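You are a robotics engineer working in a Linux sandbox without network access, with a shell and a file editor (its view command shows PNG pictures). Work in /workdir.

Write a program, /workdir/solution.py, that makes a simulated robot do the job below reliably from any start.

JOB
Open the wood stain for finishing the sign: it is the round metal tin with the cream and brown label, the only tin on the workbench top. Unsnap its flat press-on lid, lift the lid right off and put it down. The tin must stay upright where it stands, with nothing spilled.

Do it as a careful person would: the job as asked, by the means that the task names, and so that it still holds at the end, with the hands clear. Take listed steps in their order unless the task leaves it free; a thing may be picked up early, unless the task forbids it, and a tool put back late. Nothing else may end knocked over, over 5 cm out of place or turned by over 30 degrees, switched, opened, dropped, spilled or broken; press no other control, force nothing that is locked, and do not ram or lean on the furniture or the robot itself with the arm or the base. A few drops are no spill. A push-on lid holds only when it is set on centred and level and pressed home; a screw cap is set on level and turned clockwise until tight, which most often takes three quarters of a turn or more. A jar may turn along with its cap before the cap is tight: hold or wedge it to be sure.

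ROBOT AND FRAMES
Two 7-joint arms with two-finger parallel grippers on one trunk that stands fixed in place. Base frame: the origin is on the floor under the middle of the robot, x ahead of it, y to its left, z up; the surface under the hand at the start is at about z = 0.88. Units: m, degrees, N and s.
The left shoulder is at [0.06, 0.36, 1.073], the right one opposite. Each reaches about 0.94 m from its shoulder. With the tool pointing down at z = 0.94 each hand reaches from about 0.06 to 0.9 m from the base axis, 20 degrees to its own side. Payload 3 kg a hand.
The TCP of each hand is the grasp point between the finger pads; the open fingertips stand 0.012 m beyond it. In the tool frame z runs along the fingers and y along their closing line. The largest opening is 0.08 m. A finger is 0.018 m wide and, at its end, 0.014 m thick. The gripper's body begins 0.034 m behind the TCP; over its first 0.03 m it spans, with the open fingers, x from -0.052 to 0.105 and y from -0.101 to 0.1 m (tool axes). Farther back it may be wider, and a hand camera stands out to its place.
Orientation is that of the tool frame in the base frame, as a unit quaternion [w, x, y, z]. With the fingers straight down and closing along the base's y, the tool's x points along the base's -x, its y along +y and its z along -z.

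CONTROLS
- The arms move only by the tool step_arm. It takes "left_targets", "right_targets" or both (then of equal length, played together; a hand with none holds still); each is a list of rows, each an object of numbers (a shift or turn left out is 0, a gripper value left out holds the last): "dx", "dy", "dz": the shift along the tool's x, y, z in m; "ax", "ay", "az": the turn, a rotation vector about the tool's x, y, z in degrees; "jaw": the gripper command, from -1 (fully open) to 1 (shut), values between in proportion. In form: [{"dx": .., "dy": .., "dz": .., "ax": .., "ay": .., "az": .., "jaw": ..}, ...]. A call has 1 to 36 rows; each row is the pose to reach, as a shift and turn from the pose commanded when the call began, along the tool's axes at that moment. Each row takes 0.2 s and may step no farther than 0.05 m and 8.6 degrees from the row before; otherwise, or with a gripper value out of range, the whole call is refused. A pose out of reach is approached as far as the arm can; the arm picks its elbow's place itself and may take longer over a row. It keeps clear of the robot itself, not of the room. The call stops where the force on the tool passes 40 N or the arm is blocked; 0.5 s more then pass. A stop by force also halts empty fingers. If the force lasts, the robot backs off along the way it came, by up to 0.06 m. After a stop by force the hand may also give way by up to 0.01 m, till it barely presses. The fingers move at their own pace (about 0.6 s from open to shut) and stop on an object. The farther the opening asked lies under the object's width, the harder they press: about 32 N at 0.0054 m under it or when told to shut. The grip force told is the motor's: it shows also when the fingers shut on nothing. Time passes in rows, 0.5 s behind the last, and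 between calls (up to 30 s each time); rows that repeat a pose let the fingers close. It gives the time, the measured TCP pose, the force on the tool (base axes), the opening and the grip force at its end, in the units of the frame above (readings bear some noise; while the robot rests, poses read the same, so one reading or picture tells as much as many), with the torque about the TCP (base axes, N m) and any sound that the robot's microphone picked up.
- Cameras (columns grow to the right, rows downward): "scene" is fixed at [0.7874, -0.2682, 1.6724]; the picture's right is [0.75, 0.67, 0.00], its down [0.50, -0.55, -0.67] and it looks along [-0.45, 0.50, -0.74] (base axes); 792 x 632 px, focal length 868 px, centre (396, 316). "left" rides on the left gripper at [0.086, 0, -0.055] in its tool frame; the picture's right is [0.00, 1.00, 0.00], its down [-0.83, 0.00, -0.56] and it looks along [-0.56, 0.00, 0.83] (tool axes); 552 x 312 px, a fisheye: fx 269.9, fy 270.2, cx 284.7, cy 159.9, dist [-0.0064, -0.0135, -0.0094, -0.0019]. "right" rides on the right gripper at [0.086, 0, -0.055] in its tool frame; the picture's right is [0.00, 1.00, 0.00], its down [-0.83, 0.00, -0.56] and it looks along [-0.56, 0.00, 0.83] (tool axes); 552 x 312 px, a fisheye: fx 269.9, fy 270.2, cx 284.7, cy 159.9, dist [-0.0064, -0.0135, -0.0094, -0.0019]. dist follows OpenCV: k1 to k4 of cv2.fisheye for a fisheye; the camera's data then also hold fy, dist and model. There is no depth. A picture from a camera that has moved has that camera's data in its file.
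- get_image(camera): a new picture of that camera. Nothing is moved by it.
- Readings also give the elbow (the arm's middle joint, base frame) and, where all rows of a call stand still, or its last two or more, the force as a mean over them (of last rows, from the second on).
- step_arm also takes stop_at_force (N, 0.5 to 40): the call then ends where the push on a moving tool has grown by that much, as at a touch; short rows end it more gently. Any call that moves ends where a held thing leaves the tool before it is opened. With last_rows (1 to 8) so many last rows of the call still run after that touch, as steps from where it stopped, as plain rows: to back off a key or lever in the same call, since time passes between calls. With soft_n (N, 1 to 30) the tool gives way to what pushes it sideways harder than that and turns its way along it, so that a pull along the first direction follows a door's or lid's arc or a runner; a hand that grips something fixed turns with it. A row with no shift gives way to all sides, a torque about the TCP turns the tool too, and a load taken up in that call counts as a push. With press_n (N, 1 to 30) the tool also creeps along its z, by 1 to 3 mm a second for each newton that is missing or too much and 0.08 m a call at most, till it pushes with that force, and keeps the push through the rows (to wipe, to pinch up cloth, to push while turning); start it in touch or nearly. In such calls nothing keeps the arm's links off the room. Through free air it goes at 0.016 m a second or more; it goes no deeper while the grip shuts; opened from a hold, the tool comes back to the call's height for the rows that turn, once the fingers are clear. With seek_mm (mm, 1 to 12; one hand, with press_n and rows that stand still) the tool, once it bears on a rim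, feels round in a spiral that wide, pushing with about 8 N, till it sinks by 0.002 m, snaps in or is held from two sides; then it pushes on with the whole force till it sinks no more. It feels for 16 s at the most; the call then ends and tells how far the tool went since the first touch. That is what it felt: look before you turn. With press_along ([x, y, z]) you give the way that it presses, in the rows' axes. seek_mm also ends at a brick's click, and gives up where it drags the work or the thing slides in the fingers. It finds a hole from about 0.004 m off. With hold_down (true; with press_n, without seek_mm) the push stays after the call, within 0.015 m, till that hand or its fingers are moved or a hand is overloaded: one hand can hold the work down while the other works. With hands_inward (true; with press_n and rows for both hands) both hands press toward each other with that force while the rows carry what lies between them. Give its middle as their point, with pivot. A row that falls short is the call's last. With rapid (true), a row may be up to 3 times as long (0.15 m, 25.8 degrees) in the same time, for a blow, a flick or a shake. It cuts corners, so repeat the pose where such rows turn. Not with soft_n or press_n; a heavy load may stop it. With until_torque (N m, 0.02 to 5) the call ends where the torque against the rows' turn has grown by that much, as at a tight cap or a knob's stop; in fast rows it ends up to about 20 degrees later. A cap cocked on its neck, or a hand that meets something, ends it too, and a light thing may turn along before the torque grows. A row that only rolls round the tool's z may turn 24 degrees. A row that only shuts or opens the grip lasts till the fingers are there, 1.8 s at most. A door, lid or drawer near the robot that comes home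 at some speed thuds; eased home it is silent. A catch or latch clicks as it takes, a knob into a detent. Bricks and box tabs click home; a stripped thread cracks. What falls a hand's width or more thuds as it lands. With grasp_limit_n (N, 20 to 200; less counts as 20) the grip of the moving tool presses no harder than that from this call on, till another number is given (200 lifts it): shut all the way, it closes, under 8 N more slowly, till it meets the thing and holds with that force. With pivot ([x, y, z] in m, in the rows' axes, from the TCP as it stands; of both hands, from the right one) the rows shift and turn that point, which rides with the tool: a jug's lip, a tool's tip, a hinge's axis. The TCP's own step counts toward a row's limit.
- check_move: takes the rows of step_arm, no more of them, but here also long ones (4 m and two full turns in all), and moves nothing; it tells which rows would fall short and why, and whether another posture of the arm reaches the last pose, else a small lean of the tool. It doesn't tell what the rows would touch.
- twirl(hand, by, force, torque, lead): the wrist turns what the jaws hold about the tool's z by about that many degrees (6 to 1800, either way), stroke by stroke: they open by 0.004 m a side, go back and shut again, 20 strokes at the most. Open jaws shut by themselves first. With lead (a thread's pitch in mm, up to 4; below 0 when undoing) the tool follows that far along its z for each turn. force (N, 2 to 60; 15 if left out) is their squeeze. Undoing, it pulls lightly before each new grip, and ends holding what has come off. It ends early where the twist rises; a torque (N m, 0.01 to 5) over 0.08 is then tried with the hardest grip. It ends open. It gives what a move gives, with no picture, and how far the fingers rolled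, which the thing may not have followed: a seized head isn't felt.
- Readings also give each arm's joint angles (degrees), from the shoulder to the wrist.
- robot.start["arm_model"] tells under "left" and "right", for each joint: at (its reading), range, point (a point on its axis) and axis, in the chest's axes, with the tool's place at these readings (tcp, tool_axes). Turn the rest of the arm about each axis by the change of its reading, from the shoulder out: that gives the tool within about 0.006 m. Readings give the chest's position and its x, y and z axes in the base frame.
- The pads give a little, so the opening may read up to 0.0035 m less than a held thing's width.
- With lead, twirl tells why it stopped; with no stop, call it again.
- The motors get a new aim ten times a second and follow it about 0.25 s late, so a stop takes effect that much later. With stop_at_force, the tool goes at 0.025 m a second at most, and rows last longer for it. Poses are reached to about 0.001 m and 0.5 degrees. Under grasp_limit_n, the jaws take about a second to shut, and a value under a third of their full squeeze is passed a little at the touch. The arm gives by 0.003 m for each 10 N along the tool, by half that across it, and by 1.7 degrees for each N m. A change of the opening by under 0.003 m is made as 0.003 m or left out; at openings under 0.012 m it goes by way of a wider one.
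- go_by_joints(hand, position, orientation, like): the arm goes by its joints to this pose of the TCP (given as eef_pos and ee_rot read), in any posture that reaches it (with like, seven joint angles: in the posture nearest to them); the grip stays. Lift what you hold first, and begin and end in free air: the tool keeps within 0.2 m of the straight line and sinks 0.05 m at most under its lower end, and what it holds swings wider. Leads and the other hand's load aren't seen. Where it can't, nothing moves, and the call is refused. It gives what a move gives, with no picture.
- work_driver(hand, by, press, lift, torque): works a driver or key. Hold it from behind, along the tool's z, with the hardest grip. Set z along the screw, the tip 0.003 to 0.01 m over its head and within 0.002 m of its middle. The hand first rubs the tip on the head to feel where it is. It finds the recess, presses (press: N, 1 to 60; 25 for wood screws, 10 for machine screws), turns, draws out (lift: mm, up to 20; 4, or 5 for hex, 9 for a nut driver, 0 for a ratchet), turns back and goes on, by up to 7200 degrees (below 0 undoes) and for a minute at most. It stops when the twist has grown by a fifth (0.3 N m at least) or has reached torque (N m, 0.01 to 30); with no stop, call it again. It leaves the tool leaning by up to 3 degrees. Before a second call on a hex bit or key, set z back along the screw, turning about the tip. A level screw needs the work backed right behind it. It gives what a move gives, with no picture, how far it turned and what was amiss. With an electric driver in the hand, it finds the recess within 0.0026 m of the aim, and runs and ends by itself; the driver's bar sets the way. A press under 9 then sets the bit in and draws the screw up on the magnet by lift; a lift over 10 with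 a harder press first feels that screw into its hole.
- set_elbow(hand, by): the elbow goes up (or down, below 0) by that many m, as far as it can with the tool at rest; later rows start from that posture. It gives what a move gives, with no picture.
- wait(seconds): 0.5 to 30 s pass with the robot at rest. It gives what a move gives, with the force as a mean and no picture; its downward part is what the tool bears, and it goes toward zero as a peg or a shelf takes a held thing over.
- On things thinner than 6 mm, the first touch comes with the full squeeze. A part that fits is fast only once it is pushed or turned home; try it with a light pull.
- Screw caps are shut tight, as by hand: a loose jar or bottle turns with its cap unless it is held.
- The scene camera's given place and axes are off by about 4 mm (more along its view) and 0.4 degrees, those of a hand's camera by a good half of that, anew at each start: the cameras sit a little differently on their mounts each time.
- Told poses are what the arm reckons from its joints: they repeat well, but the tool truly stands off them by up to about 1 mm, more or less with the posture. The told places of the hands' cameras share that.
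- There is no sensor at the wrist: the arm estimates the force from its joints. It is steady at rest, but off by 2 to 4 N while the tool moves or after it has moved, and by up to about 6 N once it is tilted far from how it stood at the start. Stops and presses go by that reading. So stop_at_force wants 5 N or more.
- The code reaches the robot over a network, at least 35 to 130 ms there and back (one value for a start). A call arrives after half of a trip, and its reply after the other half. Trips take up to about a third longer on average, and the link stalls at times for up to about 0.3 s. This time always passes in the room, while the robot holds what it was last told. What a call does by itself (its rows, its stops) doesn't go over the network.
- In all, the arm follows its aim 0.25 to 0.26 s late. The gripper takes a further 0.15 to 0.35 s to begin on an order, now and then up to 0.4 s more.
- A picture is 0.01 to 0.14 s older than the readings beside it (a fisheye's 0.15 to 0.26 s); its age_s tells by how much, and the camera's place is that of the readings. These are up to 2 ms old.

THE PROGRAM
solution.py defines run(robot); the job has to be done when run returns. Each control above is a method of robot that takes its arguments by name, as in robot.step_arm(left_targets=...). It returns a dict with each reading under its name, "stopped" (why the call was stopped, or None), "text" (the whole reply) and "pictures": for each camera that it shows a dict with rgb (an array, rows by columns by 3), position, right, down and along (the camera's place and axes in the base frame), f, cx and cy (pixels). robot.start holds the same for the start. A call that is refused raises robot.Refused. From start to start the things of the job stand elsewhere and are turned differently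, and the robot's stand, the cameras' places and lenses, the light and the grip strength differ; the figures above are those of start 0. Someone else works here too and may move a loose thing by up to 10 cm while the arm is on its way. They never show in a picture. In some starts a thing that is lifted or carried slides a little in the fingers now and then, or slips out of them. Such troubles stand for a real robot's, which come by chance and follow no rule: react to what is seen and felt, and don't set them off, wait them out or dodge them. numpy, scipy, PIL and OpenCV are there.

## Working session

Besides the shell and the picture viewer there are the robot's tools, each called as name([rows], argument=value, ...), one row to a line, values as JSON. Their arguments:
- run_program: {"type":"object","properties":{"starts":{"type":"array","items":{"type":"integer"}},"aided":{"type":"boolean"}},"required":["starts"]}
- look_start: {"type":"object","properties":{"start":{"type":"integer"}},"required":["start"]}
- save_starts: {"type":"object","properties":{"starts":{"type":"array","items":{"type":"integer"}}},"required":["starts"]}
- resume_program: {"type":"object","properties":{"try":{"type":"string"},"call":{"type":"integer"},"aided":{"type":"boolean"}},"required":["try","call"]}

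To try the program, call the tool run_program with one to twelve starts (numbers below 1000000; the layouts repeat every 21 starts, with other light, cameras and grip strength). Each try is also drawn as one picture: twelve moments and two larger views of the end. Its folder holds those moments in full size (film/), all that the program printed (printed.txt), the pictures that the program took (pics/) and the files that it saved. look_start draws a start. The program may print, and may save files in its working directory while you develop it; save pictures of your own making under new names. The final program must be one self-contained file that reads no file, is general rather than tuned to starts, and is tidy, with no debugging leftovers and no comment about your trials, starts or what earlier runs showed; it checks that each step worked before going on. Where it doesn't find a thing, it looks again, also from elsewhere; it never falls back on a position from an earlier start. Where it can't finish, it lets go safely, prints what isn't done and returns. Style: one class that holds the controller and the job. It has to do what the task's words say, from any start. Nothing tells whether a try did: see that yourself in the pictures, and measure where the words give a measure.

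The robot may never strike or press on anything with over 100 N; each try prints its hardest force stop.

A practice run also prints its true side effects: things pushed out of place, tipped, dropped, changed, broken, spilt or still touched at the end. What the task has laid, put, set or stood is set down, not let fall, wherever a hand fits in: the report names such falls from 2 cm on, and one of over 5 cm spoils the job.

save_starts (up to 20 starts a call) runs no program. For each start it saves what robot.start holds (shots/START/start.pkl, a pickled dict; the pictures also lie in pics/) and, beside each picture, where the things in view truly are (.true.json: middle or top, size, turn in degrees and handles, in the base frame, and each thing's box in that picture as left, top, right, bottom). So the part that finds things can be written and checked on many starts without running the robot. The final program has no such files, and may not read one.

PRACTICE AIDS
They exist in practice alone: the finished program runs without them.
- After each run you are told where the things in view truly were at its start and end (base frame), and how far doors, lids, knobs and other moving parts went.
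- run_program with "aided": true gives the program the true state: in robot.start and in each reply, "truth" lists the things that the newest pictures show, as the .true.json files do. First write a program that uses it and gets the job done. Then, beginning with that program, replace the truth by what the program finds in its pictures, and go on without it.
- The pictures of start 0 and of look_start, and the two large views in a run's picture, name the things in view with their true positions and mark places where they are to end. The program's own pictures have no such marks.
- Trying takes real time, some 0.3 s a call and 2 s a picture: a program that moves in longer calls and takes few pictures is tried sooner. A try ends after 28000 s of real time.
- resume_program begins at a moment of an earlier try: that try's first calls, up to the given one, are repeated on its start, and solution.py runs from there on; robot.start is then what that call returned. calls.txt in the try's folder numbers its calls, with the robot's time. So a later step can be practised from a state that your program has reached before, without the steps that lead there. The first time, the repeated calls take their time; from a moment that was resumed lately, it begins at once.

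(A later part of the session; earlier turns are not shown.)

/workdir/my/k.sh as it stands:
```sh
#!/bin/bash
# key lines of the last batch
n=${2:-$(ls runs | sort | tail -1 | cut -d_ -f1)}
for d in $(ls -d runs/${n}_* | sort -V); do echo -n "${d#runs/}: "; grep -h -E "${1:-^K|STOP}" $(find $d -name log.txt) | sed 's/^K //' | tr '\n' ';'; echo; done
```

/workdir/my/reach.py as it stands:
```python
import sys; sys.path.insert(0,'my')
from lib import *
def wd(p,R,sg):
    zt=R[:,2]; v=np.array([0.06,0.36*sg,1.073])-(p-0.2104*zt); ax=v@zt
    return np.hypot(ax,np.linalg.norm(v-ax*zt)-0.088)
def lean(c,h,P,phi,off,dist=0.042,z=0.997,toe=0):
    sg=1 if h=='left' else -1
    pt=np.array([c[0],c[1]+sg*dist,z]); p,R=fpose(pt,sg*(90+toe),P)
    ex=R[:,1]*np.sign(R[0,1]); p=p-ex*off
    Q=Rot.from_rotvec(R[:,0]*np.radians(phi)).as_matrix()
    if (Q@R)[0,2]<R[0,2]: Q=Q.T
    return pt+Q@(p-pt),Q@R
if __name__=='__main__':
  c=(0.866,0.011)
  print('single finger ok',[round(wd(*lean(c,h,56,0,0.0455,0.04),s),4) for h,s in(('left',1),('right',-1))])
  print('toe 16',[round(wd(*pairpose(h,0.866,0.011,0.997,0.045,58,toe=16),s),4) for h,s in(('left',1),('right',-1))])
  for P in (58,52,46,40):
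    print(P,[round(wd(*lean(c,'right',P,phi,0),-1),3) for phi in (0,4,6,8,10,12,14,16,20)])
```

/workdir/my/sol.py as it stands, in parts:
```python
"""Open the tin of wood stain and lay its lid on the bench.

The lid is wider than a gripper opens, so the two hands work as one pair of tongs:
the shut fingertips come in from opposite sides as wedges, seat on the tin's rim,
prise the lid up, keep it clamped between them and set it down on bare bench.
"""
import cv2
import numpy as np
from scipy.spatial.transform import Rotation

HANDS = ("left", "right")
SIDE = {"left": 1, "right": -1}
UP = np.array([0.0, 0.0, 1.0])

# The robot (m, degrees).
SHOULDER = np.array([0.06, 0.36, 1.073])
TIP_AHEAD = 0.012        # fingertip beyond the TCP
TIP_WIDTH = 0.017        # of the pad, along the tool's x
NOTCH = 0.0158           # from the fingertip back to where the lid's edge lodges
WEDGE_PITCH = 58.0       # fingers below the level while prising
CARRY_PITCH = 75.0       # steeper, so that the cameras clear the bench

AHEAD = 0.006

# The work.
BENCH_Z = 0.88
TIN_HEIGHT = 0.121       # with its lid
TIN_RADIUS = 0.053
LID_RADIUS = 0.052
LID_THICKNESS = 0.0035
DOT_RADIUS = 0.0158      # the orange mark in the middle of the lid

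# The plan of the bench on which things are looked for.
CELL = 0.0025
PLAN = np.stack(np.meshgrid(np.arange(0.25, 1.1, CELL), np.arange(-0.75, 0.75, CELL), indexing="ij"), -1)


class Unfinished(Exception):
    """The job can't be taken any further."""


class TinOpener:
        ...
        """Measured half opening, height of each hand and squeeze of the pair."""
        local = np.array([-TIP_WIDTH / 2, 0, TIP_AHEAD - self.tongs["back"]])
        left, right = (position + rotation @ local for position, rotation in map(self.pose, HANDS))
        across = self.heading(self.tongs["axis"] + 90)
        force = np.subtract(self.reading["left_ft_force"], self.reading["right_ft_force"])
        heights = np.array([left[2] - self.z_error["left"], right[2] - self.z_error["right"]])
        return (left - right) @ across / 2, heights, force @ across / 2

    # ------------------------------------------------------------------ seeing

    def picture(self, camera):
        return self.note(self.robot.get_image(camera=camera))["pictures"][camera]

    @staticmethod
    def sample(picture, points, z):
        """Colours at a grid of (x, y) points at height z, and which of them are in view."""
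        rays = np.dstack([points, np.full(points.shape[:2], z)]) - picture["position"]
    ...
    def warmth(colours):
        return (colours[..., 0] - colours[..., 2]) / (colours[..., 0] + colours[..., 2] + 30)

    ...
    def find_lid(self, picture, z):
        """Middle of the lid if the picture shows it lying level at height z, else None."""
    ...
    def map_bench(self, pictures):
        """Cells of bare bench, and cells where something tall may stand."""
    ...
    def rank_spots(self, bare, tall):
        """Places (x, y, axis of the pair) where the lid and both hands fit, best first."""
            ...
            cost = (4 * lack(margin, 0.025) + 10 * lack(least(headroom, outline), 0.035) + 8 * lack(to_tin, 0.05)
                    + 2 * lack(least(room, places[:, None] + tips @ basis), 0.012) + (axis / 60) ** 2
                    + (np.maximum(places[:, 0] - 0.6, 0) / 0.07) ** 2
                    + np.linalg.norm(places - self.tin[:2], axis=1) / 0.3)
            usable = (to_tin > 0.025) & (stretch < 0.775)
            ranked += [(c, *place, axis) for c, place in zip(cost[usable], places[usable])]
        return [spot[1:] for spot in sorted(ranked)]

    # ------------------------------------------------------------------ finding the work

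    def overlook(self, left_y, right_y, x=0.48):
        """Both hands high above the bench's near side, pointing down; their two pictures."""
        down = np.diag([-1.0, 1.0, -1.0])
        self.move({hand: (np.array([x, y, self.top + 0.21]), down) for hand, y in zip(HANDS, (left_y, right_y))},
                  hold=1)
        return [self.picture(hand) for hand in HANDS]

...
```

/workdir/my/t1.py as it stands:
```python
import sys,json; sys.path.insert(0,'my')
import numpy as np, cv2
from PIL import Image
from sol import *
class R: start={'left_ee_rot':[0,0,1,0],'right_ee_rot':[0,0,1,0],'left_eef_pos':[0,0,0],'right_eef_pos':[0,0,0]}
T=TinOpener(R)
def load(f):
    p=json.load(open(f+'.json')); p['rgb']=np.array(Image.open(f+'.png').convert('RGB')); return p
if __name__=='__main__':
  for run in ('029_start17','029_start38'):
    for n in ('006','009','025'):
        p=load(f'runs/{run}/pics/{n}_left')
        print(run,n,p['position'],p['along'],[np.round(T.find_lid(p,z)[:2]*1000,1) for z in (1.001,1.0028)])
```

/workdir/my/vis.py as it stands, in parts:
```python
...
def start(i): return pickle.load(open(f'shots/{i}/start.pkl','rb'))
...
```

```bash
cd /workdir && cp my/sol.py my/sol_v2.py && python3 - <<'E'
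s=open('my/sol.py').read()
def cut(a,b): return s[s.index(a):s.index(b)]
seeing=cut("    # ------------------------------------------------------------------ seeing","    # ------------------------------------------------------------------ finding the work")
head='''"""Open the tin of wood stain and lay its lid on the bench.

The lid is wider than a gripper opens, so the two hands work as one pair of tongs:
the shut fingertips come in from opposite sides as wedges, seat in the seam under the
lid, prise it up, keep it clamped between them and set it down on bare bench.
Lengths are in m, angles in degrees, forces in N.
"""
import cv2
import numpy as np
from scipy.spatial.transform import Rotation

HANDS = ("left", "right")
SIDE = {"left": 1, "right": -1}
UP = np.array([0.0, 0.0, 1.0])

# The robot.
SHOULDER = np.array([0.06, 0.36, 1.073])
TIP_AHEAD = 0.012        # fingertip beyond the TCP
TIP_WIDTH = 0.017        # of the pad, along the tool's x
TIP_THICKNESS = 0.013    # of both pads together, where they bear
NOTCH = 0.0158           # from the fingertip back to where the lid's edge lodges
WEDGE_PITCH = 58.0       # fingers below the level while prising
CARRY_PITCH = 75.0       # steeper, so that the cameras clear the bench
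HARDEST_SQUEEZE = 28.0

# The work.
BENCH_Z = 0.88
TIN_HEIGHT = 0.121       # with its lid
LID_Z = BENCH_Z + TIN_HEIGHT
TIN_RADIUS = 0.053
LID_RADIUS = 0.052
LID_THICKNESS = 0.0035
DOT_RADIUS = 0.0158      # the orange mark in the middle of the lid

# The plan of the bench on which things are looked for.
CELL = 0.0025
PLAN = np.stack(np.meshgrid(np.arange(0.25, 1.1, CELL), np.arange(-0.75, 0.75, CELL), indexing="ij"), -1)


class Unfinished(Exception):
    """The job can't be taken any further."""


class TinOpener:
    def __init__(self, robot):
        self.robot = robot
        self.reading = dict(robot.start)
        self.aim = {hand: self.pose(hand) for hand in HANDS}    # poses last commanded
        self.tongs = None                                       # state of the pair of hands
        self.way_back = []                                      # its states that return a held lid to the tin
        self.lean = 0.0                                         # of the wrists towards the robot, for reach
        self.tin = None                                         # middle of the tin's top
        self.top = LID_Z                                        # height of the shut lid, refined by touch
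        self.z_error = {hand: 0.0 for hand in HANDS}            # of each arm, found by touch
        self.sight_error = np.zeros(3)                          # of the camera that aims
        self.unsnapped = False

    # ------------------------------------------------------------------ geometry

    @staticmethod
    def heading(degrees):
        return np.array([np.cos(np.radians(degrees)), np.sin(np.radians(degrees)), 0.0])

    @classmethod
    def finger_pose(cls, point, bearing, pitch, back=0.0, lean=0.0):
        """Tool pose of a hand that stands towards `bearing`, camera outward, and has
        `point` on the upper face of its shut fingers, `back` behind their tip.
        `lean` tips the hand sideways, about the level line that it stands on."""
        out, p = cls.heading(bearing), np.radians(pitch)
        up = Rotation.from_rotvec(out * -lean, degrees=True).apply(UP)
        face, along = -out * np.sin(p) + up * np.cos(p), -out * np.cos(p) - up * np.sin(p)
        position = point + (back - TIP_AHEAD) * along - TIP_WIDTH / 2 * face
        return position, np.column_stack([-face, np.cross(face, along), along])

    def tongs_poses(self, x, y, z, half, pitch=WEDGE_PITCH, axis=0.0, back=0.0, lean=0.0):
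        """Both hands facing each other across (x, y, z), each `half` away from it."""
        lean *= 1 + 7 * max(z - self.top, 0)    # the higher the hands, the shorter their reach
        poses = {}
        for hand in HANDS:
            bearing = axis + 90 * SIDE[hand]
            point = np.array([x, y, z + self.z_error[hand]]) + half * self.heading(bearing)
            poses[hand] = self.finger_pose(point, bearing, pitch, back, lean * SIDE[hand])
        return poses

    @staticmethod
    def between(start, goal):
        """Even steps from one {hand: pose} to another, each short enough for a row."""
        shifts = {h: goal[h][0] - start[h][0] for h in goal}
        turns = {h: Rotation.from_matrix(start[h][1].T @ goal[h][1]).as_rotvec() for h in goal}
        count = 1 + int(max(max(np.linalg.norm(shifts[h]) / 0.04, np.degrees(np.linalg.norm(turns[h])) / 7.5)
                            for h in goal))
        return [{h: (start[h][0] + t * shifts[h], start[h][1] @ Rotation.from_rotvec(t * turns[h]).as_matrix())
                 for h in goal} for t in np.arange(1, count + 1) / count]

    # ------------------------------------------------------------------ arm control

    def note(self, reply):
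        self.reading.update(reply)
        self.unsnapped |= any("heard" in line and "pop" in line for line in reply["text"].splitlines())
        return reply

    def pose(self, hand):
        w, x, y, z = self.reading[hand + "_ee_rot"]
        return np.array(self.reading[hand + "_eef_pos"], float), Rotation.from_quat([x, y, z, w]).as_matrix()

    def rows(self, path):
        """Arguments of step_arm or check_move for a list of {hand: pose}, with the fingers shut."""
        targets = {hand + "_targets": [] for hand in HANDS}
        for poses in path:
            for hand, (position, rotation) in poses.items():
                origin, axes = self.aim[hand]
                values = [*axes.T @ (position - origin), *Rotation.from_matrix(axes.T @ rotation).as_rotvec(True), 1]
                row = dict(zip(("dx", "dy", "dz", "ax", "ay", "az", "jaw"), map(float, values)))
                targets[hand + "_targets"].append(row)
        return targets

    def reachable(self, *path):
        return "every row is in reach" in self.robot.check_move(**self.rows(path))["text"]

    def move(self, *goals):
        """Take both hands through a number of {hand: pose}; False if they were stopped on the way."""
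        path = [poses for start, goal in zip((self.aim, *goals), goals) for poses in self.between(start, goal)]
        for first in range(0, len(path), 36):
            part = path[first:first + 36]
            if self.note(self.robot.step_arm(**self.rows(part)))["stopped"]:
                self.aim = {hand: self.pose(hand) for hand in HANDS}
                return False
            self.aim = part[-1]
        return True

    def place_tongs(self, **state):
        self.tongs = {"pitch": WEDGE_PITCH, "axis": 0.0, "back": 0.0, "lean": self.lean, **state}
        return self.move(self.tongs_poses(**self.tongs))

    def shift_tongs(self, count, ease=False, **change):
        """Change the state of the pair in `count` rows, keeping the hands in step."""
        old, self.tongs = self.tongs, {**self.tongs, **change}
        times = np.arange(1, count + 1) / count
        if ease:
            times = (1 - np.cos(np.pi * times)) / 2
        return self.move(*[self.tongs_poses(**{k: old[k] + t * (self.tongs[k] - old[k]) for k in old})
                           for t in [*times, 1.0]])

    def settle_tongs(self):
        """In free air, take out what the hands miss their poses by."""
        self.aim = {hand: self.pose(hand) for hand in HANDS}
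        return self.shift_tongs(1)

    def feel_tongs(self):
        """Measured half opening, height of each hand and squeeze of the pair."""
        local = np.array([-TIP_WIDTH / 2, 0, TIP_AHEAD - self.tongs["back"]])
        left, right = (position + rotation @ local for position, rotation in map(self.pose, HANDS))
        across = self.heading(self.tongs["axis"] + 90)
        force = np.subtract(self.reading["left_ft_force"], self.reading["right_ft_force"])
        heights = np.array([left[2] - self.z_error["left"], right[2] - self.z_error["right"]])
        return (left - right) @ across / 2, heights, force @ across / 2

    def holding(self):
        half, _, squeeze = self.feel_tongs()
        return half - self.tongs["half"] > 0.0015 and squeeze > 4

'''
tail='''    def stain_shows(self):
        """Whether the left camera sees the dark brown stain where the tin's mouth should be."""
        offsets = np.stack(np.meshgrid(*[np.linspace(-0.025, 0.025, 11)] * 2), -1)
        colours, seen = self.sample(self.picture("left"), self.tin[:2] + offsets, self.top - LID_THICKNESS)
        return np.mean(seen & (self.warmth(colours) > 0.15) & (colours[..., 1] < 110)) > 0.5

    # ------------------------------------------------------------------ finding the work

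    def overlook(self, left_y, right_y, x=0.48):
        """Both hands high above the bench's near side, pointing down; their two pictures."""
        down = np.diag([-1.0, 1.0, -1.0])
        poses = {hand: (np.array([x, y, LID_Z + 0.21]), down) for hand, y in zip(HANDS, (left_y, right_y))}
        self.move(poses, poses)
        return [self.picture(hand) for hand in HANDS]

    def search_lid(self, z):
        """Look for the lid at height z, from several places."""
        for view in ((0.2, -0.2, 0.48), (0.35, 0.05, 0.6), (-0.05, -0.35, 0.6)):
            for picture in self.overlook(*view) + [self.picture("scene")]:
                lid = self.find_lid(picture, z)
                if lid is not None:
                    return lid
        return None

    def find_tin(self):
        for camera in ("scene", *HANDS):
            self.tin = self.find_lid(self.robot.start["pictures"][camera], LID_Z)
            if self.tin is not None:
                return
        self.tin = self.search_lid(LID_Z)
        if self.tin is None:
            raise Unfinished("the tin wasn't found")

    def choose_lean(self):
        """Lean the wrists towards the robot as little as lets both hands work at the tin."""
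        x, y = self.tin[0] + 0.003, self.tin[1]
        for self.lean in (0, 4, 8, 11, 14, 16, 19, 23, 27):
            if self.reachable(*[self.tongs_poses(x, y, self.top + rise, 0.04, lean=self.lean) for rise in (0.05, 0)]):
                return
        raise Unfinished("the tin is out of reach")

    def hover(self, bearing=90):
        """Both hands above the tin, with the left camera looking at it from `bearing`."""
        poses = {hand: self.finger_pose(self.tin + 0.12 * UP + 0.06 * self.heading(side), side, WEDGE_PITCH,
                                        lean=SIDE[hand] * (1.4 * self.lean + 12))
                 for hand, side in zip(HANDS, (bearing, -90))}
        self.move(poses, poses, poses)

    def sight_lid(self, bearing=90):
        self.hover(bearing)
        return self.find_lid(self.picture("left"), LID_Z)

    def calibrate_sight(self):
        """Look at the lid from two sides: the camera's error turns with the hand, the lid doesn't."""
        bearings = (140, 90)
        first, second = (Rotation.from_euler("z", b, degrees=True).as_matrix() for b in bearings)
        for _ in range(5):
            self.choose_lean()
            sights = [self.sight_lid(bearing) for bearing in bearings]
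            if sights[0] is None or sights[1] is None:
                found = self.search_lid(LID_Z)
                self.tin = self.tin if found is None else found
                continue
            error = np.append(np.linalg.solve((first - second)[:2, :2], (sights[0] - sights[1])[:2]), 0)
            if np.linalg.norm(error) < 0.02 and np.linalg.norm(sights[1] - self.tin) < 0.03:
                self.sight_error = second @ error
                self.tin = sights[1] - self.sight_error
                self.choose_lean()
                return
            self.tin = sights[1]
        raise Unfinished("the tin's place couldn't be made sure of")

    def touch_lid(self):
        """Rest both fingertips on the shut lid to learn its height as each arm reckons it."""
        heel = TIP_WIDTH * np.cos(np.radians(WEDGE_PITCH)) + TIP_THICKNESS / 2 * np.sin(np.radians(self.lean))
        self.place_tongs(x=self.tin[0], y=self.tin[1], z=self.top + heel + 0.03, half=0.031)
        self.shift_tongs(5, z=self.top + heel + 0.004)
        self.settle_tongs()
        for depth in np.arange(0.002, 0.0125, 0.0015):
            self.shift_tongs(2, z=self.top + heel - depth)
            heights = self.feel_tongs()[1]
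            borne = heights - self.tongs["z"]
            if borne.min() > 0.002 or borne.max() > 0.006:
                break
        self.shift_tongs(4, z=self.top + 0.05, half=0.05)
        if borne.min() <= 0.002 or np.ptp(borne) > 0.004:
            return False
        self.top = heights.mean() - heel
        self.z_error = {h: self.z_error[h] + z - heights.mean() for h, z in zip(HANDS, heights)}
        return True

    def survey_bench(self):
        """A map of the bench that has a place for the lid."""
        for x in (0.48, 0.58):
            bench = self.map_bench(self.overlook(0.35, 0.07, x) + self.overlook(-0.07, -0.35, x))
            if self.rank_spots(*bench):
                return bench
        raise Unfinished("no free place for the lid was found")

    def locate_lid(self):
        """The exact place of the lid on the tin, following the tin if it has been moved; else None."""
        for _ in range(4):
            lid = self.sight_lid()
            if lid is None:
                lid = self.search_lid(LID_Z)
                if lid is None:
                    break
            else:
                lid -= self.sight_error
                if np.linalg.norm(lid - self.tin) < 0.025:
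                    self.tin = self.tin if self.unsnapped else lid    # a loose lid may lie off centre
                    return lid
            self.tin = lid
            self.choose_lean()
        return None

    # ------------------------------------------------------------------ the job

    def seat_wedges(self, lid):
        """Bring the fingertips into the seam between lid and tin; True if both are felt to sit there."""
        top, clear = self.top, LID_RADIUS + 0.006 + abs(lid[1] - self.tin[1])
        if not (self.place_tongs(x=lid[0], y=self.tin[1], z=top + 0.02, half=clear + 0.01)
                and self.shift_tongs(4, z=top - 0.0027, half=clear)
                and self.feel_tongs()[1].max() < top - 0.001):
            return False
        self.settle_tongs()
        self.shift_tongs(round((clear - LID_RADIUS) / 0.001), half=LID_RADIUS - 0.0025)
        span = self.feel_tongs()[0]
        if abs(span - LID_RADIUS) > 0.002:
            return False
        # The lid isn't quite round, and the wedges are steadiest where it is narrowest.
        axis = -np.copysign(11, self.tin[1])
        if self.reachable(self.tongs_poses(**{**self.tongs, "axis": axis, "z": top + 0.05})):
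            self.shift_tongs(4, axis=axis)
            if self.feel_tongs()[0] > span:
                self.shift_tongs(4, axis=0.0)
        self.shift_tongs(2, z=top - 0.005)
        self.shift_tongs(2, z=top - 0.0047, half=LID_RADIUS - 0.005)
        return self.feel_tongs()[1].max() < top - 0.002 or self.wedged()

    def wedged(self, depth=0.002):
        return self.feel_tongs()[0] < LID_RADIUS - depth

    def drive_wedges(self):
        """Squeeze, and if need be work the wedges to and fro, till the lid rides up on them."""
        for overlap in np.arange(0.006, 0.025, 0.002):
            went = self.shift_tongs(1, z=self.top - 0.004, half=LID_RADIUS - overlap)
            if not went or self.wedged(0.0055) or self.feel_tongs()[2] > HARDEST_SQUEEZE:
                break
        axis = self.tongs["axis"]
        for twist in (5, -5, 5, 0):
            if went and not self.wedged(0.0055):
                went = self.shift_tongs(4, axis=axis + twist)
        self.shift_tongs(2, z=self.top - 0.002, half=LID_RADIUS - 0.014)
        return self.wedged()

    def lift_lid(self):
        """True if the lid comes up between the hands and leaves the tin open."""
        self.way_back = [{**self.tongs, "z": self.top - 0.001}]
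        self.shift_tongs(10, ease=True, z=self.top + 0.05)
        return self.holding() and self.stain_shows()

    def set_down(self, spots):
        """Carry the lid to the best of the spots that will do; True once it is let go there."""
        wedge, carry = np.radians(WEDGE_PITCH), np.radians(CARRY_PITCH)
        self.way_back.append(self.tongs)
        half, high = self.tongs["half"] + NOTCH * np.cos(wedge), self.tongs["z"] + NOTCH * np.sin(wedge)
        low = self.top - TIN_HEIGHT + NOTCH * np.sin(carry) + TIP_WIDTH * np.cos(carry)
        for _ in range(12):
            if not spots:
                break
            x, y, axis = spots[0]
            over = dict(x=x, y=y, z=high, half=half, pitch=CARRY_PITCH, axis=axis, back=NOTCH, lean=0.0)
            if not self.reachable(self.tongs_poses(**over), self.tongs_poses(**{**over, "z": low, "half": 0.065})):
                spots = [s for s in spots if s[2] != axis or np.hypot(s[0] - x, s[1] - y) > 0.025]
                continue
            self.carry(over)
            if not self.holding():
                return False
            if self.lower_lid(low):
                self.way_back = []
                self.shift_tongs(3, z=low - 0.0005, half=LID_RADIUS - 0.001)
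                self.shift_tongs(18, half=LID_RADIUS + 0.006)    # the lid slides down the fingers
                self.shift_tongs(3, z=low + 0.003, half=LID_RADIUS + 0.011)
                self.shift_tongs(8, z=high)
                return True
            self.shift_tongs(12, ease=True, z=high)
            spots = [s for s in spots if np.hypot(s[0] - x, s[1] - y) > 0.05]
        raise Unfinished("the lid couldn't be put down anywhere")

    def carry(self, state):
        way = np.linalg.norm([state[k] - self.tongs[k] for k in "xyz"]) + abs(state["axis"] - self.tongs["axis"]) / 250
        return self.shift_tongs(int(way / 0.016) + 6, ease=True, **state)

    def lower_lid(self, z):
        """Take the lid down to the bench; False if something is felt in the way."""
        for count, gap in ((12, 0.02), (3, 0.01), (3, 0.001)):
            went = self.shift_tongs(count, ease=count > 3, z=z + gap)
            if not went or self.feel_tongs()[1].mean() - self.tongs["z"] > 0.003:
                return False
        return True

    def let_go(self):
        """Return the lid to the tin if it is held, then open the hands and raise them clear."""
        while self.way_back and self.holding():
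            self.carry(self.way_back.pop())
        self.way_back = []
        if self.tongs["half"] < LID_RADIUS:
            self.shift_tongs(14, half=LID_RADIUS + 0.008)
        self.shift_tongs(4, z=self.top + 0.06, half=LID_RADIUS + 0.02)

    def check_result(self):
        z = self.top - TIN_HEIGHT + LID_THICKNESS
        lid_lies = (any(self.find_lid(self.picture(hand), z) is not None for hand in HANDS)
                    or self.search_lid(z) is not None)
        self.hover()
        if not lid_lies:
            raise Unfinished("the lid isn't seen lying on the bench")
        if not self.stain_shows():
            raise Unfinished("the open tin isn't seen in its place")

    def open_tin(self):
        self.find_tin()
        for _ in range(3):
            self.calibrate_sight()
            if self.touch_lid():
                break
        else:
            raise Unfinished("the lid couldn't be felt")
        bench = self.survey_bench()
        for _ in range(6):
            lid = self.locate_lid()
            if lid is None:
                raise Unfinished("the lid isn't seen on the tin, and it hasn't been set down")
            if (self.seat_wedges(lid) and self.drive_wedges() and self.lift_lid()
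                    and self.set_down(self.rank_spots(*bench))):
                return self.check_result()
            self.let_go()
        raise Unfinished("the lid couldn't be lifted off")

    def run(self):
        try:
            self.open_tin()
            print("Done: the tin stands open and its lid lies on the bench.")
        except (Unfinished, self.robot.Refused) as reason:
            print("Not done:", reason)
            if self.way_back:
                self.let_go()


def run(robot):
    TinOpener(robot).run()
'''
open('my/sol.py','w').write(head+seeing+tail)
E
cat > my/dbg.py <<'E'


# ---- practice instrumentation
np.set_printoptions(precision=1, suppress=True, linewidth=200)
_T={}
_say=print
def _log(*a):
    with open('log.txt','a') as f: _say(*a,file=f)
def print(*a): _say(*a); _log('K',*a)
def _wrap(name,after):
    f=getattr(TinOpener,name)
    def g(self,*a,**k):
        r=f(self,*a,**k); after(self,r,a,k); return r
    setattr(TinOpener,name,g)
def _note(s,r,a,k):
    t=r.get('truth') or []
    if isinstance(t,dict): t=t.get('things',[])
    for x in t: _T[x['name']]=x
    if r.get('stopped'): _log('STOP',r['stopped'][:80])
    for l in r['text'].splitlines():
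        if not l.startswith(('time','left_','right_','chest')) and 'pictures' not in r or 'short' in l or 'heard' in l: _log('   txt',l[:200])
_wrap('note',_note)
def _err(p): return (np.array(p[:2])-_T['lid']['centre'][:2])*1000 if 'lid' in _T and p is not None else ''
def _lid():
    if 'lid' not in _T: return ''
    l=_T['lid']; t=_T.get('wood stain tin',l); return f"lid-tin {np.round((np.array(l['centre'])-t['centre'])*1000-[0,0,61])} tilt {l['tilt']} tin {t['centre'][:2]}"
_wrap('calibrate_sight',lambda s,r,a,k:_log('K cal',_err(s.tin),'lean',s.lean) if s.lean else _log('cal',_err(s.tin),'bias',s.sight_error[:2]*1000))
_wrap('locate_lid',lambda s,r,a,k:(_log('K loc',_err(r),_lid() if s.unsnapped else '')))
_wrap('touch_lid',lambda s,r,a,k:_log('K touch',r,'%.1f'%(s.top*1000)))
_wrap('seat_wedges',lambda s,r,a,k:_log('K seat',r,s.tongs['axis']))
_wrap('drive_wedges',lambda s,r,a,k:_log('K drive',r,'P' if s.unsnapped else '','h%.1f'%(s.feel_tongs()[0]*1000)))
_wrap('lift_lid',lambda s,r,a,k:_log('K lift',r,_lid()))
_wrap('set_down',lambda s,r,a,k:_log('K down',r,np.array([s.tongs[q] for q in 'xy'])*1000,s.tongs['axis']))
def _st(s,r,a,k):
    h,z,H=s.feel_tongs(); _log('  cmd h%.1f z%.1f a%.0f | h%.1f z%s H%.0f %s'%(s.tongs['half']*1000,(s.tongs['z']-s.top)*1000,s.tongs['axis'],h*1000,(z-s.top)*1000,H,'P' if s.unsnapped else ''))
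_wrap('shift_tongs',_st)
def _spots(s,r,a,k):
    bare,tall=a; v=np.zeros(bare.shape+(3,),np.uint8); v[bare]=200; v[tall]=(0,0,255)
    if r: cv2.circle(v,tuple(int(q) for q in ((np.array(r[0][:2])-PLAN[0,0])/CELL)[::-1]),21,(0,160,0),1)
    cv2.imwrite('map.png',v[::-1,::-1])
_wrap('rank_spots',_spots)
E
cat > my/t2.py <<'E'
import sys; sys.path.insert(0,'my')
from t1 import *
from reach import wd
for l in (11,14,16):
    print(l,[float(round(max(wd(*p,SIDE[h]) for h,p in T.tongs_poses(0.869,0.011,1.001+z,0.04,lean=l).items()),3)) for z in (0,0.02,0.05,0.06)])
for x,l in ((0.866,14),(0.81,0),(0.65,0)):
  tin=np.array([x,0.011,1.001])
  print([float(round(wd(*T.finger_pose(tin+0.12*UP+0.06*T.heading(b),b,58,lean=SIDE[h]*(1.4*l+12)),SIDE[h]),3)) for h,b in (('left',140),('left',90),('right',-90))])
E
python3 my/t2.py; cat my/sol.py my/dbg.py > solution.py; python3 -c "import solution"
```

```text
11 [0.722, 0.72, 0.718, 0.718]
14 [0.713, 0.71, 0.707, 0.706]
16 [0.708, 0.704, 0.7, 0.698]
[0.625, 0.674, 0.68]
[0.593, 0.677, 0.682]
[0.46, 0.531, 0.537]
```

```bash
cd /workdir && sed -i 's/for self.lean in (0, 4, 8, 11, 14, 16, 19, 23, 27):/for self.lean in range(0, 30, 2):/' my/sol.py && cat my/sol.py my/dbg.py > solution.py
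```

```text
(no output)
```

run_program(starts=[3,7,12,18,19,20,17,38,59,101], aided=true)

```text
start 3: the program ran to its end; ended at 75 s after 47 calls; force stops 0; side effects: none; picture: runs/035_start3/film.png
truly, at the start (base frame, m): wood stain tin middle [0.65, -0.057, 0.938], turned 0.0 degrees; double-sided sign middle [0.683, 0.145, 0.886], turned -88.0 degrees; lid middle [0.65, -0.057, 0.999], turned 0.0 degrees; pencil middle [0.57, -0.25, 0.884], turned -78.0 degrees; paint brush middle [0.72, -0.217, 0.888], turned -95.0 degrees; index card middle [0.63, -0.49, 0.881], turned -86.0 degrees; stirring rod middle [0.8, -0.217, 0.883], turned -85.0 degrees; rubber stamp middle [0.77, -0.49, 0.919], turned -90.0 degrees; vice jaw middle [0.485, 0.57, 0.95], slid to -0.0 (shut 0.0, open 0.08)
truly, at the end (base frame, m): wood stain tin middle [0.65, -0.057, 0.938], turned 0.0 degrees; paint brush middle [0.72, -0.217, 0.888], turned -95.0 degrees; double-sided sign middle [0.683, 0.145, 0.886], turned -88.0 degrees; pencil middle [0.57, -0.25, 0.884], turned -78.0 degrees; stirring rod middle [0.8, -0.217, 0.883], turned -85.0 degrees; glue bottle middle [0.98, 0.07, 0.967], turned -90.0 degrees; paper cup middle [0.95, -0.277, 0.936], turned 0.0 degrees; lid middle [0.607, 0.333, 0.882], turned -71.0 degrees; index card middle [0.63, -0.49, 0.881], turned -86.0 degrees; rubber stamp middle [0.77, -0.49, 0.919], turned -90.0 degrees
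truly, parts that move: vice jaw slides from 0 (shut) to 80 (open) mm: -0 at the start, -0 to -0 on the way, -0 at the end; vice screw bar turns from 0 (shut) to 200 (open) degrees: -0 at the start, -0 to -0 on the way, -0 at the end; right workbench drawer slides from 0 (shut) to 385 (open) mm: 0 at the start, 0 to 0 on the way, 0 at the end; left workbench drawer slides from 0 (shut) to 385 (open) mm: 0 at the start, 0 to 0 on the way, 0 at the end
Done: the tin stands open and its lid lies on the bench.

start 7: the program ran to its end; ended at 71 s after 46 calls; force stops 0; side effects: none; picture: runs/035_start7/film.png
truly, at the start (base frame, m): wood stain tin middle [0.65, -0.083, 0.938], turned 0.0 degrees; double-sided sign middle [0.683, 0.119, 0.886], turned -88.0 degrees; lid middle [0.65, -0.083, 0.999], turned 0.0 degrees; pencil middle [0.57, -0.25, 0.884], turned -78.0 degrees; index card middle [0.63, -0.49, 0.881], turned -86.0 degrees; paint brush middle [0.72, -0.243, 0.888], turned -95.0 degrees; left workbench drawer middle [0.667, 0.279, 0.759], slid to 0.0 (shut 0.0, open 0.385); glue bottle middle [0.98, 0.07, 0.967], turned -90.0 degrees; oil can middle [0.98, 0.28, 0.973], turned -80.0 degrees
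truly, at the end (base frame, m): wood stain tin middle [0.65, -0.084, 0.938], turned 0.0 degrees; paint brush middle [0.72, -0.243, 0.888], turned -95.0 degrees; pencil middle [0.57, -0.25, 0.884], turned -78.0 degrees; double-sided sign middle [0.683, 0.119, 0.886], turned -88.0 degrees; stirring rod middle [0.8, -0.243, 0.883], turned -85.0 degrees; paper cup middle [0.95, -0.303, 0.936], turned 0.0 degrees; glue bottle middle [0.98, 0.07, 0.967], turned -90.0 degrees; lid middle [0.607, 0.309, 0.882], turned -56.0 degrees; index card middle [0.63, -0.49, 0.881], turned -86.0 degrees; rubber stamp middle [0.77, -0.49, 0.919], turned -90.0 degrees
truly, parts that move: left workbench drawer slides from 0 (shut) to 385 (open) mm: 0 at the start, 0 to 0 on the way, 0 at the end; right workbench drawer slides from 0 (shut) to 385 (open) mm: 0 at the start, 0 to 0 on the way, 0 at the end; vice jaw slides from 0 (shut) to 80 (open) mm: -0 at the start, -0 to -0 on the way, -0 at the end; vice screw bar turns from 0 (shut) to 200 (open) degrees: -0 at the start, -0 to -0 on the way, -0 at the end
Done: the tin stands open and its lid lies on the bench.

start 12: the program ran to its end; ended at 72 s after 47 calls; force stops 0; side effects: none; picture: runs/035_start12/film.png
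truly, at the start (base frame, m): wood stain tin middle [0.609, -0.032, 0.938], turned 178.0 degrees; pencil middle [0.57, -0.2, 0.884], turned -78.0 degrees; lid middle [0.609, -0.032, 0.999], turned 178.0 degrees; double-sided sign middle [0.683, 0.171, 0.886], turned -88.0 degrees; paint brush middle [0.72, -0.191, 0.888], turned -95.0 degrees; index card middle [0.63, -0.44, 0.881], turned -86.0 degrees; rubber stamp middle [0.77, -0.44, 0.919], turned -90.0 degrees; stirring rod middle [0.8, -0.191, 0.883], turned -85.0 degrees; oil can middle [0.98, 0.33, 0.973], turned -80.0 degrees; glue bottle middle [0.98, 0.12, 0.967], turned -90.0 degrees; vice jaw middle [0.485, 0.62, 0.95], slid to -0.0 (shut 0.0, open 0.08)
truly, at the end (base frame, m): wood stain tin middle [0.607, -0.033, 0.938], turned 179.0 degrees; pencil middle [0.57, -0.2, 0.884], turned -78.0 degrees; paint brush middle [0.72, -0.191, 0.888], turned -95.0 degrees; double-sided sign middle [0.683, 0.171, 0.886], turned -88.0 degrees; stirring rod middle [0.8, -0.191, 0.883], turned -85.0 degrees; lid middle [0.558, 0.356, 0.882], turned 154.0 degrees; index card middle [0.63, -0.44, 0.881], turned -86.0 degrees; paper cup middle [0.95, -0.251, 0.936], turned 0.0 degrees; glue bottle middle [0.98, 0.12, 0.967], turned -90.0 degrees; rubber stamp middle [0.77, -0.44, 0.919], turned -90.0 degrees
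truly, parts that move: vice jaw slides from 0 (shut) to 80 (open) mm: -0 at the start, -0 to -0 on the way, -0 at the end; vice screw bar turns from 0 (shut) to 200 (open) degrees: -0 at the start, -0 to -0 on the way, -0 at the end; right workbench drawer slides from 0 (shut) to 385 (open) mm: 0 at the start, 0 to 0 on the way, 0 at the end; left workbench drawer slides from 0 (shut) to 385 (open) mm: 0 at the start, 0 to 0 on the way, 0 at the end
Done: the tin stands open and its lid lies on the bench.

start 18: the program ran to its end; ended at 67 s after 45 calls; force stops 0; side effects: none; picture: runs/035_start18/film.png
truly, at the start (base frame, m): wood stain tin middle [0.583, -0.041, 0.938], turned 179.0 degrees; lid middle [0.583, -0.041, 0.999], turned 179.0 degrees; pencil middle [0.57, -0.25, 0.884], turned -78.0 degrees; double-sided sign middle [0.683, 0.258, 0.886], turned -88.0 degrees; paint brush middle [0.72, -0.104, 0.888], turned -95.0 degrees; index card middle [0.63, -0.49, 0.881], turned -86.0 degrees; vice jaw middle [0.485, 0.57, 0.95], slid to -0.0 (shut 0.0, open 0.08); stirring rod middle [0.8, -0.104, 0.883], turned -85.0 degrees; vice screw bar middle [0.41, 0.57, 0.926], turned to -0.0 degrees (shut 0.0, open 200.0); rubber stamp middle [0.77, -0.49, 0.919], turned -90.0 degrees; left workbench drawer middle [0.667, 0.279, 0.759], slid to 0.0 (shut 0.0, open 0.385)
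truly, at the end (base frame, m): wood stain tin middle [0.583, -0.041, 0.938], turned 179.0 degrees; paint brush middle [0.72, -0.104, 0.888], turned -95.0 degrees; pencil middle [0.57, -0.25, 0.884], turned -78.0 degrees; stirring rod middle [0.8, -0.104, 0.883], turned -85.0 degrees; double-sided sign middle [0.683, 0.258, 0.886], turned -88.0 degrees; lid middle [0.538, -0.375, 0.882], turned -176.0 degrees; paper cup middle [0.95, -0.164, 0.936], turned 0.0 degrees; glue bottle middle [0.98, 0.07, 0.967], turned -90.0 degrees
truly, parts that move: vice jaw slides from 0 (shut) to 80 (open) mm: -0 at the start, -0 to -0 on the way, -0 at the end; vice screw bar turns from 0 (shut) to 200 (open) degrees: -0 at the start, -0 to -0 on the way, -0 at the end; left workbench drawer slides from 0 (shut) to 385 (open) mm: 0 at the start, 0 to 0 on the way, 0 at the end; right workbench drawer slides from 0 (shut) to 385 (open) mm: 0 at the start, 0 to 0 on the way, 0 at the end
Done: the tin stands open and its lid lies on the bench.

start 19: the program ran to its end; ended at 71 s after 46 calls; force stops 0; side effects: none; picture: runs/035_start19/film.png
truly, at the start (base frame, m): wood stain tin middle [0.581, 0.07, 0.938], turned 0.0 degrees; lid middle [0.581, 0.07, 0.999], turned 0.0 degrees; double-sided sign middle [0.614, 0.272, 0.886], turned -88.0 degrees; pencil middle [0.57, -0.15, 0.884], turned -78.0 degrees; paint brush middle [0.651, -0.09, 0.888], turned -95.0 degrees; stirring rod middle [0.731, -0.09, 0.883], turned -85.0 degrees; vice jaw middle [0.485, 0.67, 0.95], slid to -0.0 (shut 0.0, open 0.08); index card middle [0.63, -0.39, 0.881], turned -86.0 degrees
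truly, at the end (base frame, m): wood stain tin middle [0.581, 0.069, 0.938], turned 1.0 degrees; paint brush middle [0.651, -0.09, 0.888], turned -95.0 degrees; double-sided sign middle [0.614, 0.272, 0.886], turned -88.0 degrees; pencil middle [0.57, -0.15, 0.884], turned -78.0 degrees; stirring rod middle [0.731, -0.09, 0.883], turned -85.0 degrees; paper cup middle [0.881, -0.15, 0.936], turned 0.0 degrees; lid middle [0.533, -0.358, 0.882], turned 11.0 degrees; glue bottle middle [0.98, 0.17, 0.967], turned -90.0 degrees
truly, parts that move: vice jaw slides from 0 (shut) to 80 (open) mm: -0 at the start, -0 to -0 on the way, -0 at the end; right workbench drawer slides from 0 (shut) to 385 (open) mm: 0 at the start, 0 to 0 on the way, 0 at the end; vice screw bar turns from 0 (shut) to 200 (open) degrees: -0 at the start, -0 to -0 on the way, -0 at the end; left workbench drawer slides from 0 (shut) to 385 (open) mm: 0 at the start, 0 to 0 on the way, 0 at the end; kitchen scale tare button slides from 0 (shut) to 2 (open) mm: -0 at the start, -0 to -0 on the way, -0 at the end
Done: the tin stands open and its lid lies on the bench.

start 20: the program ran to its end; ended at 69 s after 46 calls; force stops 0; side effects: none; picture: runs/035_start20/film.png
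truly, at the start (base frame, m): wood stain tin middle [0.578, 0.02, 0.938], turned 0.0 degrees; lid middle [0.578, 0.02, 0.999], turned 0.0 degrees; pencil middle [0.57, -0.2, 0.884], turned -78.0 degrees; paint brush middle [0.648, -0.14, 0.888], turned -95.0 degrees; stirring rod middle [0.728, -0.14, 0.883], turned -85.0 degrees; double-sided sign middle [0.611, 0.222, 0.886], turned -88.0 degrees; index card middle [0.63, -0.44, 0.881], turned -86.0 degrees; paper cup middle [0.878, -0.2, 0.936], turned 0.0 degrees; rubber stamp middle [0.77, -0.44, 0.919], turned -90.0 degrees; vice jaw middle [0.485, 0.62, 0.95], slid to -0.0 (shut 0.0, open 0.08); vice screw bar middle [0.41, 0.62, 0.926], turned to -0.0 degrees (shut 0.0, open 200.0); right workbench drawer middle [0.667, -0.329, 0.759], slid to 0.0 (shut 0.0, open 0.385)
truly, at the end (base frame, m): wood stain tin middle [0.578, 0.021, 0.938], turned 0.0 degrees; paint brush middle [0.648, -0.14, 0.888], turned -95.0 degrees; double-sided sign middle [0.611, 0.222, 0.886], turned -88.0 degrees; pencil middle [0.57, -0.2, 0.884], turned -78.0 degrees; stirring rod middle [0.728, -0.14, 0.883], turned -85.0 degrees; paper cup middle [0.878, -0.2, 0.936], turned 0.0 degrees; lid middle [0.535, -0.384, 0.882], turned 26.0 degrees; glue bottle middle [0.98, 0.12, 0.967], turned -90.0 degrees
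truly, parts that move: vice jaw slides from 0 (shut) to 80 (open) mm: -0 at the start, -0 to -0 on the way, -0 at the end; vice screw bar turns from 0 (shut) to 200 (open) degrees: -0 at the start, -0 to -0 on the way, -0 at the end; right workbench drawer slides from 0 (shut) to 385 (open) mm: 0 at the start, 0 to 0 on the way, 0 at the end; left workbench drawer slides from 0 (shut) to 385 (open) mm: 0 at the start, 0 to 0 on the way, 0 at the end
Done: the tin stands open and its lid lies on the bench.

start 17: the program ran to its end; ended at 227 s after 167 calls; force stops 0; side effects: none; picture: runs/035_start17/film.png
truly, at the start (base frame, m): wood stain tin middle [0.866, 0.011, 0.938], turned -45.0 degrees; index card middle [0.559, -0.332, 0.881], turned -131.0 degrees; rubber stamp middle [0.658, -0.431, 0.919], turned -135.0 degrees; pencil middle [0.686, -0.12, 0.884], turned -123.0 degrees; steel parts dish middle [0.439, -0.495, 0.901], turned -45.0 degrees; paint brush middle [0.803, -0.152, 0.888], turned -140.0 degrees; lid middle [0.866, 0.011, 0.999], turned -45.0 degrees; right workbench drawer middle [0.663, -0.28, 0.759], slid to 0.0 (shut 0.0, open 0.385)
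truly, at the end (base frame, m): wood stain tin middle [0.868, 0.016, 0.938], turned -6.0 degrees; lid middle [0.884, 0.028, 0.999], turned -92.0 degrees; paint brush middle [0.803, -0.152, 0.888], turned -140.0 degrees; stirring rod middle [0.859, -0.208, 0.883], turned -130.0 degrees; pencil middle [0.686, -0.12, 0.884], turned -123.0 degrees; double-sided sign middle [1.032, 0.13, 0.886], turned -133.0 degrees; paper cup middle [0.923, -0.357, 0.936], turned -45.0 degrees; glue bottle middle [1.202, -0.183, 0.967], turned -135.0 degrees
truly, parts that move: right workbench drawer slides from 0 (shut) to 385 (open) mm: 0 at the start, 0 to 0 on the way, 0 at the end; kitchen scale tare button slides from 0 (shut) to 2 (open) mm: -0 at the start, -0 to -0 on the way, -0 at the end
Not done: the lid couldn't be put down anywhere

start 38: the program ran to its end; ended at 64 s after 62 calls; force stops 0; side effects: stain tin/cap on the floor; stain tin/cap was dropped, not set down; picture: runs/035_start38/film.png
truly, at the start (base frame, m): wood stain tin middle [0.866, 0.011, 0.938], turned -45.0 degrees; index card middle [0.559, -0.332, 0.881], turned -131.0 degrees; lid middle [0.866, 0.011, 0.999], turned -45.0 degrees; pencil middle [0.686, -0.12, 0.884], turned -123.0 degrees; rubber stamp middle [0.658, -0.431, 0.919], turned -135.0 degrees; paint brush middle [0.803, -0.152, 0.888], turned -140.0 degrees
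truly, at the end (base frame, m): wood stain tin middle [0.864, 0.009, 0.938], turned -45.0 degrees; rubber stamp middle [0.658, -0.431, 0.919], turned -135.0 degrees; index card middle [0.559, -0.332, 0.881], turned -131.0 degrees; pencil middle [0.686, -0.12, 0.884], turned -123.0 degrees; steel parts dish middle [0.438, -0.495, 0.901], turned -45.0 degrees; paint brush middle [0.803, -0.152, 0.888], turned -140.0 degrees; funnel middle [0.856, -0.53, 0.942], turned -45.0 degrees; paper cup middle [0.923, -0.357, 0.936], turned -45.0 degrees; kitchen scale tare button middle [0.565, -0.643, 0.899], slid to -0.0 (shut 0.0, open 0.002); stirring rod middle [0.859, -0.209, 0.883], turned -130.0 degrees
truly, parts that move: kitchen scale tare button slides from 0 (shut) to 2 (open) mm: -0 at the start, -0 to -0 on the way, -0 at the end
Not done: the lid isn't seen on the tin, and it hasn't been set down

start 59: the program ran to its end; ended at 136 s after 75 calls; force stops 0; side effects: none; picture: runs/035_start59/film.png
truly, at the start (base frame, m): wood stain tin middle [0.866, 0.011, 0.938], turned -45.0 degrees; index card middle [0.559, -0.332, 0.881], turned -131.0 degrees; rubber stamp middle [0.658, -0.431, 0.919], turned -135.0 degrees; pencil middle [0.686, -0.12, 0.884], turned -123.0 degrees; paint brush middle [0.803, -0.152, 0.888], turned -140.0 degrees; steel parts dish middle [0.438, -0.495, 0.901], turned -45.0 degrees; stirring rod middle [0.859, -0.209, 0.883], turned -130.0 degrees; lid middle [0.866, 0.011, 0.999], turned -45.0 degrees
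truly, at the end (base frame, m): wood stain tin middle [0.853, 0.012, 0.938], turned -36.0 degrees; paint brush middle [0.803, -0.152, 0.888], turned -140.0 degrees; stirring rod middle [0.859, -0.209, 0.883], turned -130.0 degrees; lid middle [0.747, 0.036, 0.882], turned 51.0 degrees; pencil middle [0.686, -0.12, 0.884], turned -123.0 degrees; paper cup middle [0.923, -0.357, 0.936], turned -45.0 degrees; double-sided sign middle [1.032, 0.13, 0.886], turned -133.0 degrees; glue bottle middle [1.202, -0.184, 0.967], turned -135.0 degrees; rubber stamp middle [0.658, -0.431, 0.919], turned -135.0 degrees; index card middle [0.559, -0.332, 0.881], turned -131.0 degrees; funnel middle [0.856, -0.53, 0.942], turned -45.0 degrees
truly, parts that move: right workbench drawer slides from 0 (shut) to 385 (open) mm: 0 at the start, 0 to 0 on the way, 0 at the end; kitchen scale tare button slides from 0 (shut) to 2 (open) mm: -0 at the start, -0 to -0 on the way, -0 at the end
Not done: the lid couldn't be put down anywhere

start 101: the program ran to its end; ended at 76 s after 65 calls; force stops 0; side effects: none; picture: runs/035_start101/film.png
truly, at the start (base frame, m): wood stain tin middle [0.866, 0.011, 0.938], turned -45.0 degrees; pencil middle [0.686, -0.12, 0.884], turned -123.0 degrees; index card middle [0.559, -0.332, 0.881], turned -131.0 degrees; paint brush middle [0.803, -0.152, 0.888], turned -140.0 degrees; rubber stamp middle [0.658, -0.431, 0.919], turned -135.0 degrees; lid middle [0.866, 0.011, 0.999], turned -45.0 degrees; stirring rod middle [0.859, -0.209, 0.883], turned -130.0 degrees; right workbench drawer middle [0.663, -0.28, 0.759], slid to 0.0 (shut 0.0, open 0.385); steel parts dish middle [0.438, -0.495, 0.901], turned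 -45.0 degrees
truly, at the end (base frame, m): wood stain tin middle [0.859, 0.007, 0.938], turned -52.0 degrees; paint brush middle [0.803, -0.152, 0.888], turned -140.0 degrees; stirring rod middle [0.859, -0.209, 0.883], turned -130.0 degrees; double-sided sign middle [1.032, 0.13, 0.886], turned -133.0 degrees; pencil middle [0.686, -0.12, 0.884], turned -123.0 degrees; paper cup middle [0.923, -0.357, 0.936], turned -45.0 degrees; glue bottle middle [1.202, -0.184, 0.967], turned -135.0 degrees; lid middle [0.553, -0.204, 0.882], turned -19.0 degrees
truly, parts that move: right workbench drawer slides from 0 (shut) to 385 (open) mm: 0 at the start, 0 to 0 on the way, 0 at the end; kitchen scale tare button slides from 0 (shut) to 2 (open) mm: -0 at the start, -0 to -0 on the way, -0 at the end
Done: the tin stands open and its lid lies on the bench.
```

```bash
cd /workdir && my/k.sh; cat runs/035*/log.txt | grep txt | sort | uniq -c
```

```text
035_start3: touch True 1001.6;loc [-0.3 -0. ] ;seat True 11.0;drive True P h44.4;lift True lid-tin [ 1. -2. 66.] tilt 4 tin [0.65, -0.057];down True [605. 330.] -60;Done: the tin stands open and its lid lies on the bench.;
035_start7: touch True 1001.4;loc [-0.2  0.3] ;seat True 11.0;drive True P h42.7;lift True lid-tin [ 0.  0. 69.] tilt 1 tin [0.65, -0.084];down True [610. 310.] -45;Done: the tin stands open and its lid lies on the bench.;
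035_start12: touch True 1001.5;loc [-1.2  0. ] ;seat True 11.0;drive True P h44.4;lift True lid-tin [ 0.  0. 66.] tilt 3 tin [0.607, -0.033];down True [560. 355.] -15;Done: the tin stands open and its lid lies on the bench.;
035_start17: cal [-0.7 -1. ] lean 12;touch True 1001.6;loc [-1.   0.4] ;seat True 0.0;drive True P h41.9;lift False lid-tin [ -3. -10.   0.] tilt 0 tin [0.858, 0.012];loc [-0.5  2.3] lid-tin [ -3. -10.   0.] tilt 0 tin [0.858, 0.012];seat True 0.0;drive False P h50.3;loc [-0.2  2.9] lid-tin [-1. -1.  0.] tilt 0 tin [0.858, 0.012];seat True 0.0;drive True P h45.6;lift False lid-tin [-1. -2.  0.] tilt 0 tin [0.868, 0.018];loc [-0.5  3.1] lid-tin [-1. -2.  0.] tilt 0 tin [0.868, 0.018];seat True 0.0;drive False P h50.2;loc [-1.4  2.2] lid-tin [ 0. -1.  0.] tilt 0 tin [0.86, 0.012];seat True 0.0;drive True P h44.9;lift True lid-tin [-13.  -7.  66.] tilt 19 tin [0.868, 0.016];Not done: the lid couldn't be put down anywhere;
035_start18: touch True 1001.2;loc [-0.9  1.2] ;seat True 11.0;drive True P h44.1;lift True lid-tin [-1.  0. 68.] tilt 1 tin [0.583, -0.041];down True [ 540. -375.] 15;Done: the tin stands open and its lid lies on the bench.;
035_start19: touch True 1001.0;loc [ 0.5 -1.7] ;seat True -11.0;drive True P h44.5;lift True lid-tin [ 0. -2. 66.] tilt 4 tin [0.581, 0.069];down True [ 535. -360.] 0;Done: the tin stands open and its lid lies on the bench.;
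035_start20: touch True 1001.7;loc [-0.2  0.5] ;seat True -11.0;drive True P h44.0;lift True lid-tin [ 0. -1. 67.] tilt 3 tin [0.578, 0.021];down True [ 535. -385.] 15;Done: the tin stands open and its lid lies on the bench.;
035_start38: cal [-0.5 -0.4] lean 12;touch True 1001.4;loc [-0.8 -1.5] ;seat True 0.0;drive True P h45.4;lift False lid-tin [-11.   6.  79.] tilt 21 tin [0.864, 0.009];loc  lid-tin [-11.   6.  79.] tilt 21 tin [0.864, 0.009];Not done: the lid isn't seen on the tin, and it hasn't been set down;
035_start59: cal [ 2.2 -0.4] lean 12;touch True 1002.2;loc [ 1.7 -0.1] ;seat True 0.0;drive True P h46.0;lift True lid-tin [-1. -1. 59.] tilt 6 tin [0.853, 0.012];Not done: the lid couldn't be put down anywhere;
035_start101: cal [ 1.3 -0. ] lean 12;touch True 1002.0;loc [ 1.5 -2.1] ;seat True 0.0;drive True P h45.3;lift True lid-tin [-9.  2. 59.] tilt 10 tin [0.859, 0.007];down True [ 570. -200.] 15;Done: the tin stands open and its lid lies on the bench.;
     11    txt heard: pop
      1    txt heard: snap
      1    txt heard: thud
      1    txt heard: thud, thud
      1    txt left hand out of reach, approached as far as the arm can: row 3 (row 3: the arm is stretched; short by 0.004 m and 2.0 degrees)
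      1    txt left hand out of reach, approached as far as the arm can: row 4 (row 4: the arm would meet the other arm; short by 0.008 m and 0.0 degrees)
      1    txt left hand out of reach, approached as far as the arm can: row 7 (row 7: the arm would meet the other arm; short by 0.011 m and 0.0 degrees)
      1    txt right hand out of reach, approached as far as the arm can: row 2 (row 2: the arm is stretched; short by 0.003 m and 1.0 degrees)
      1    txt right hand out of reach, approached as far as the arm can: row 27 (row 27: joint 1 at its end (1 is at the shoulder); short by 0.008 m and 1.0 degrees)
      1    txt right hand out of reach, approached as far as the arm can: row 4 (row 4: the arm is stretched; short by 0.007 m and 0.0 degrees)
```

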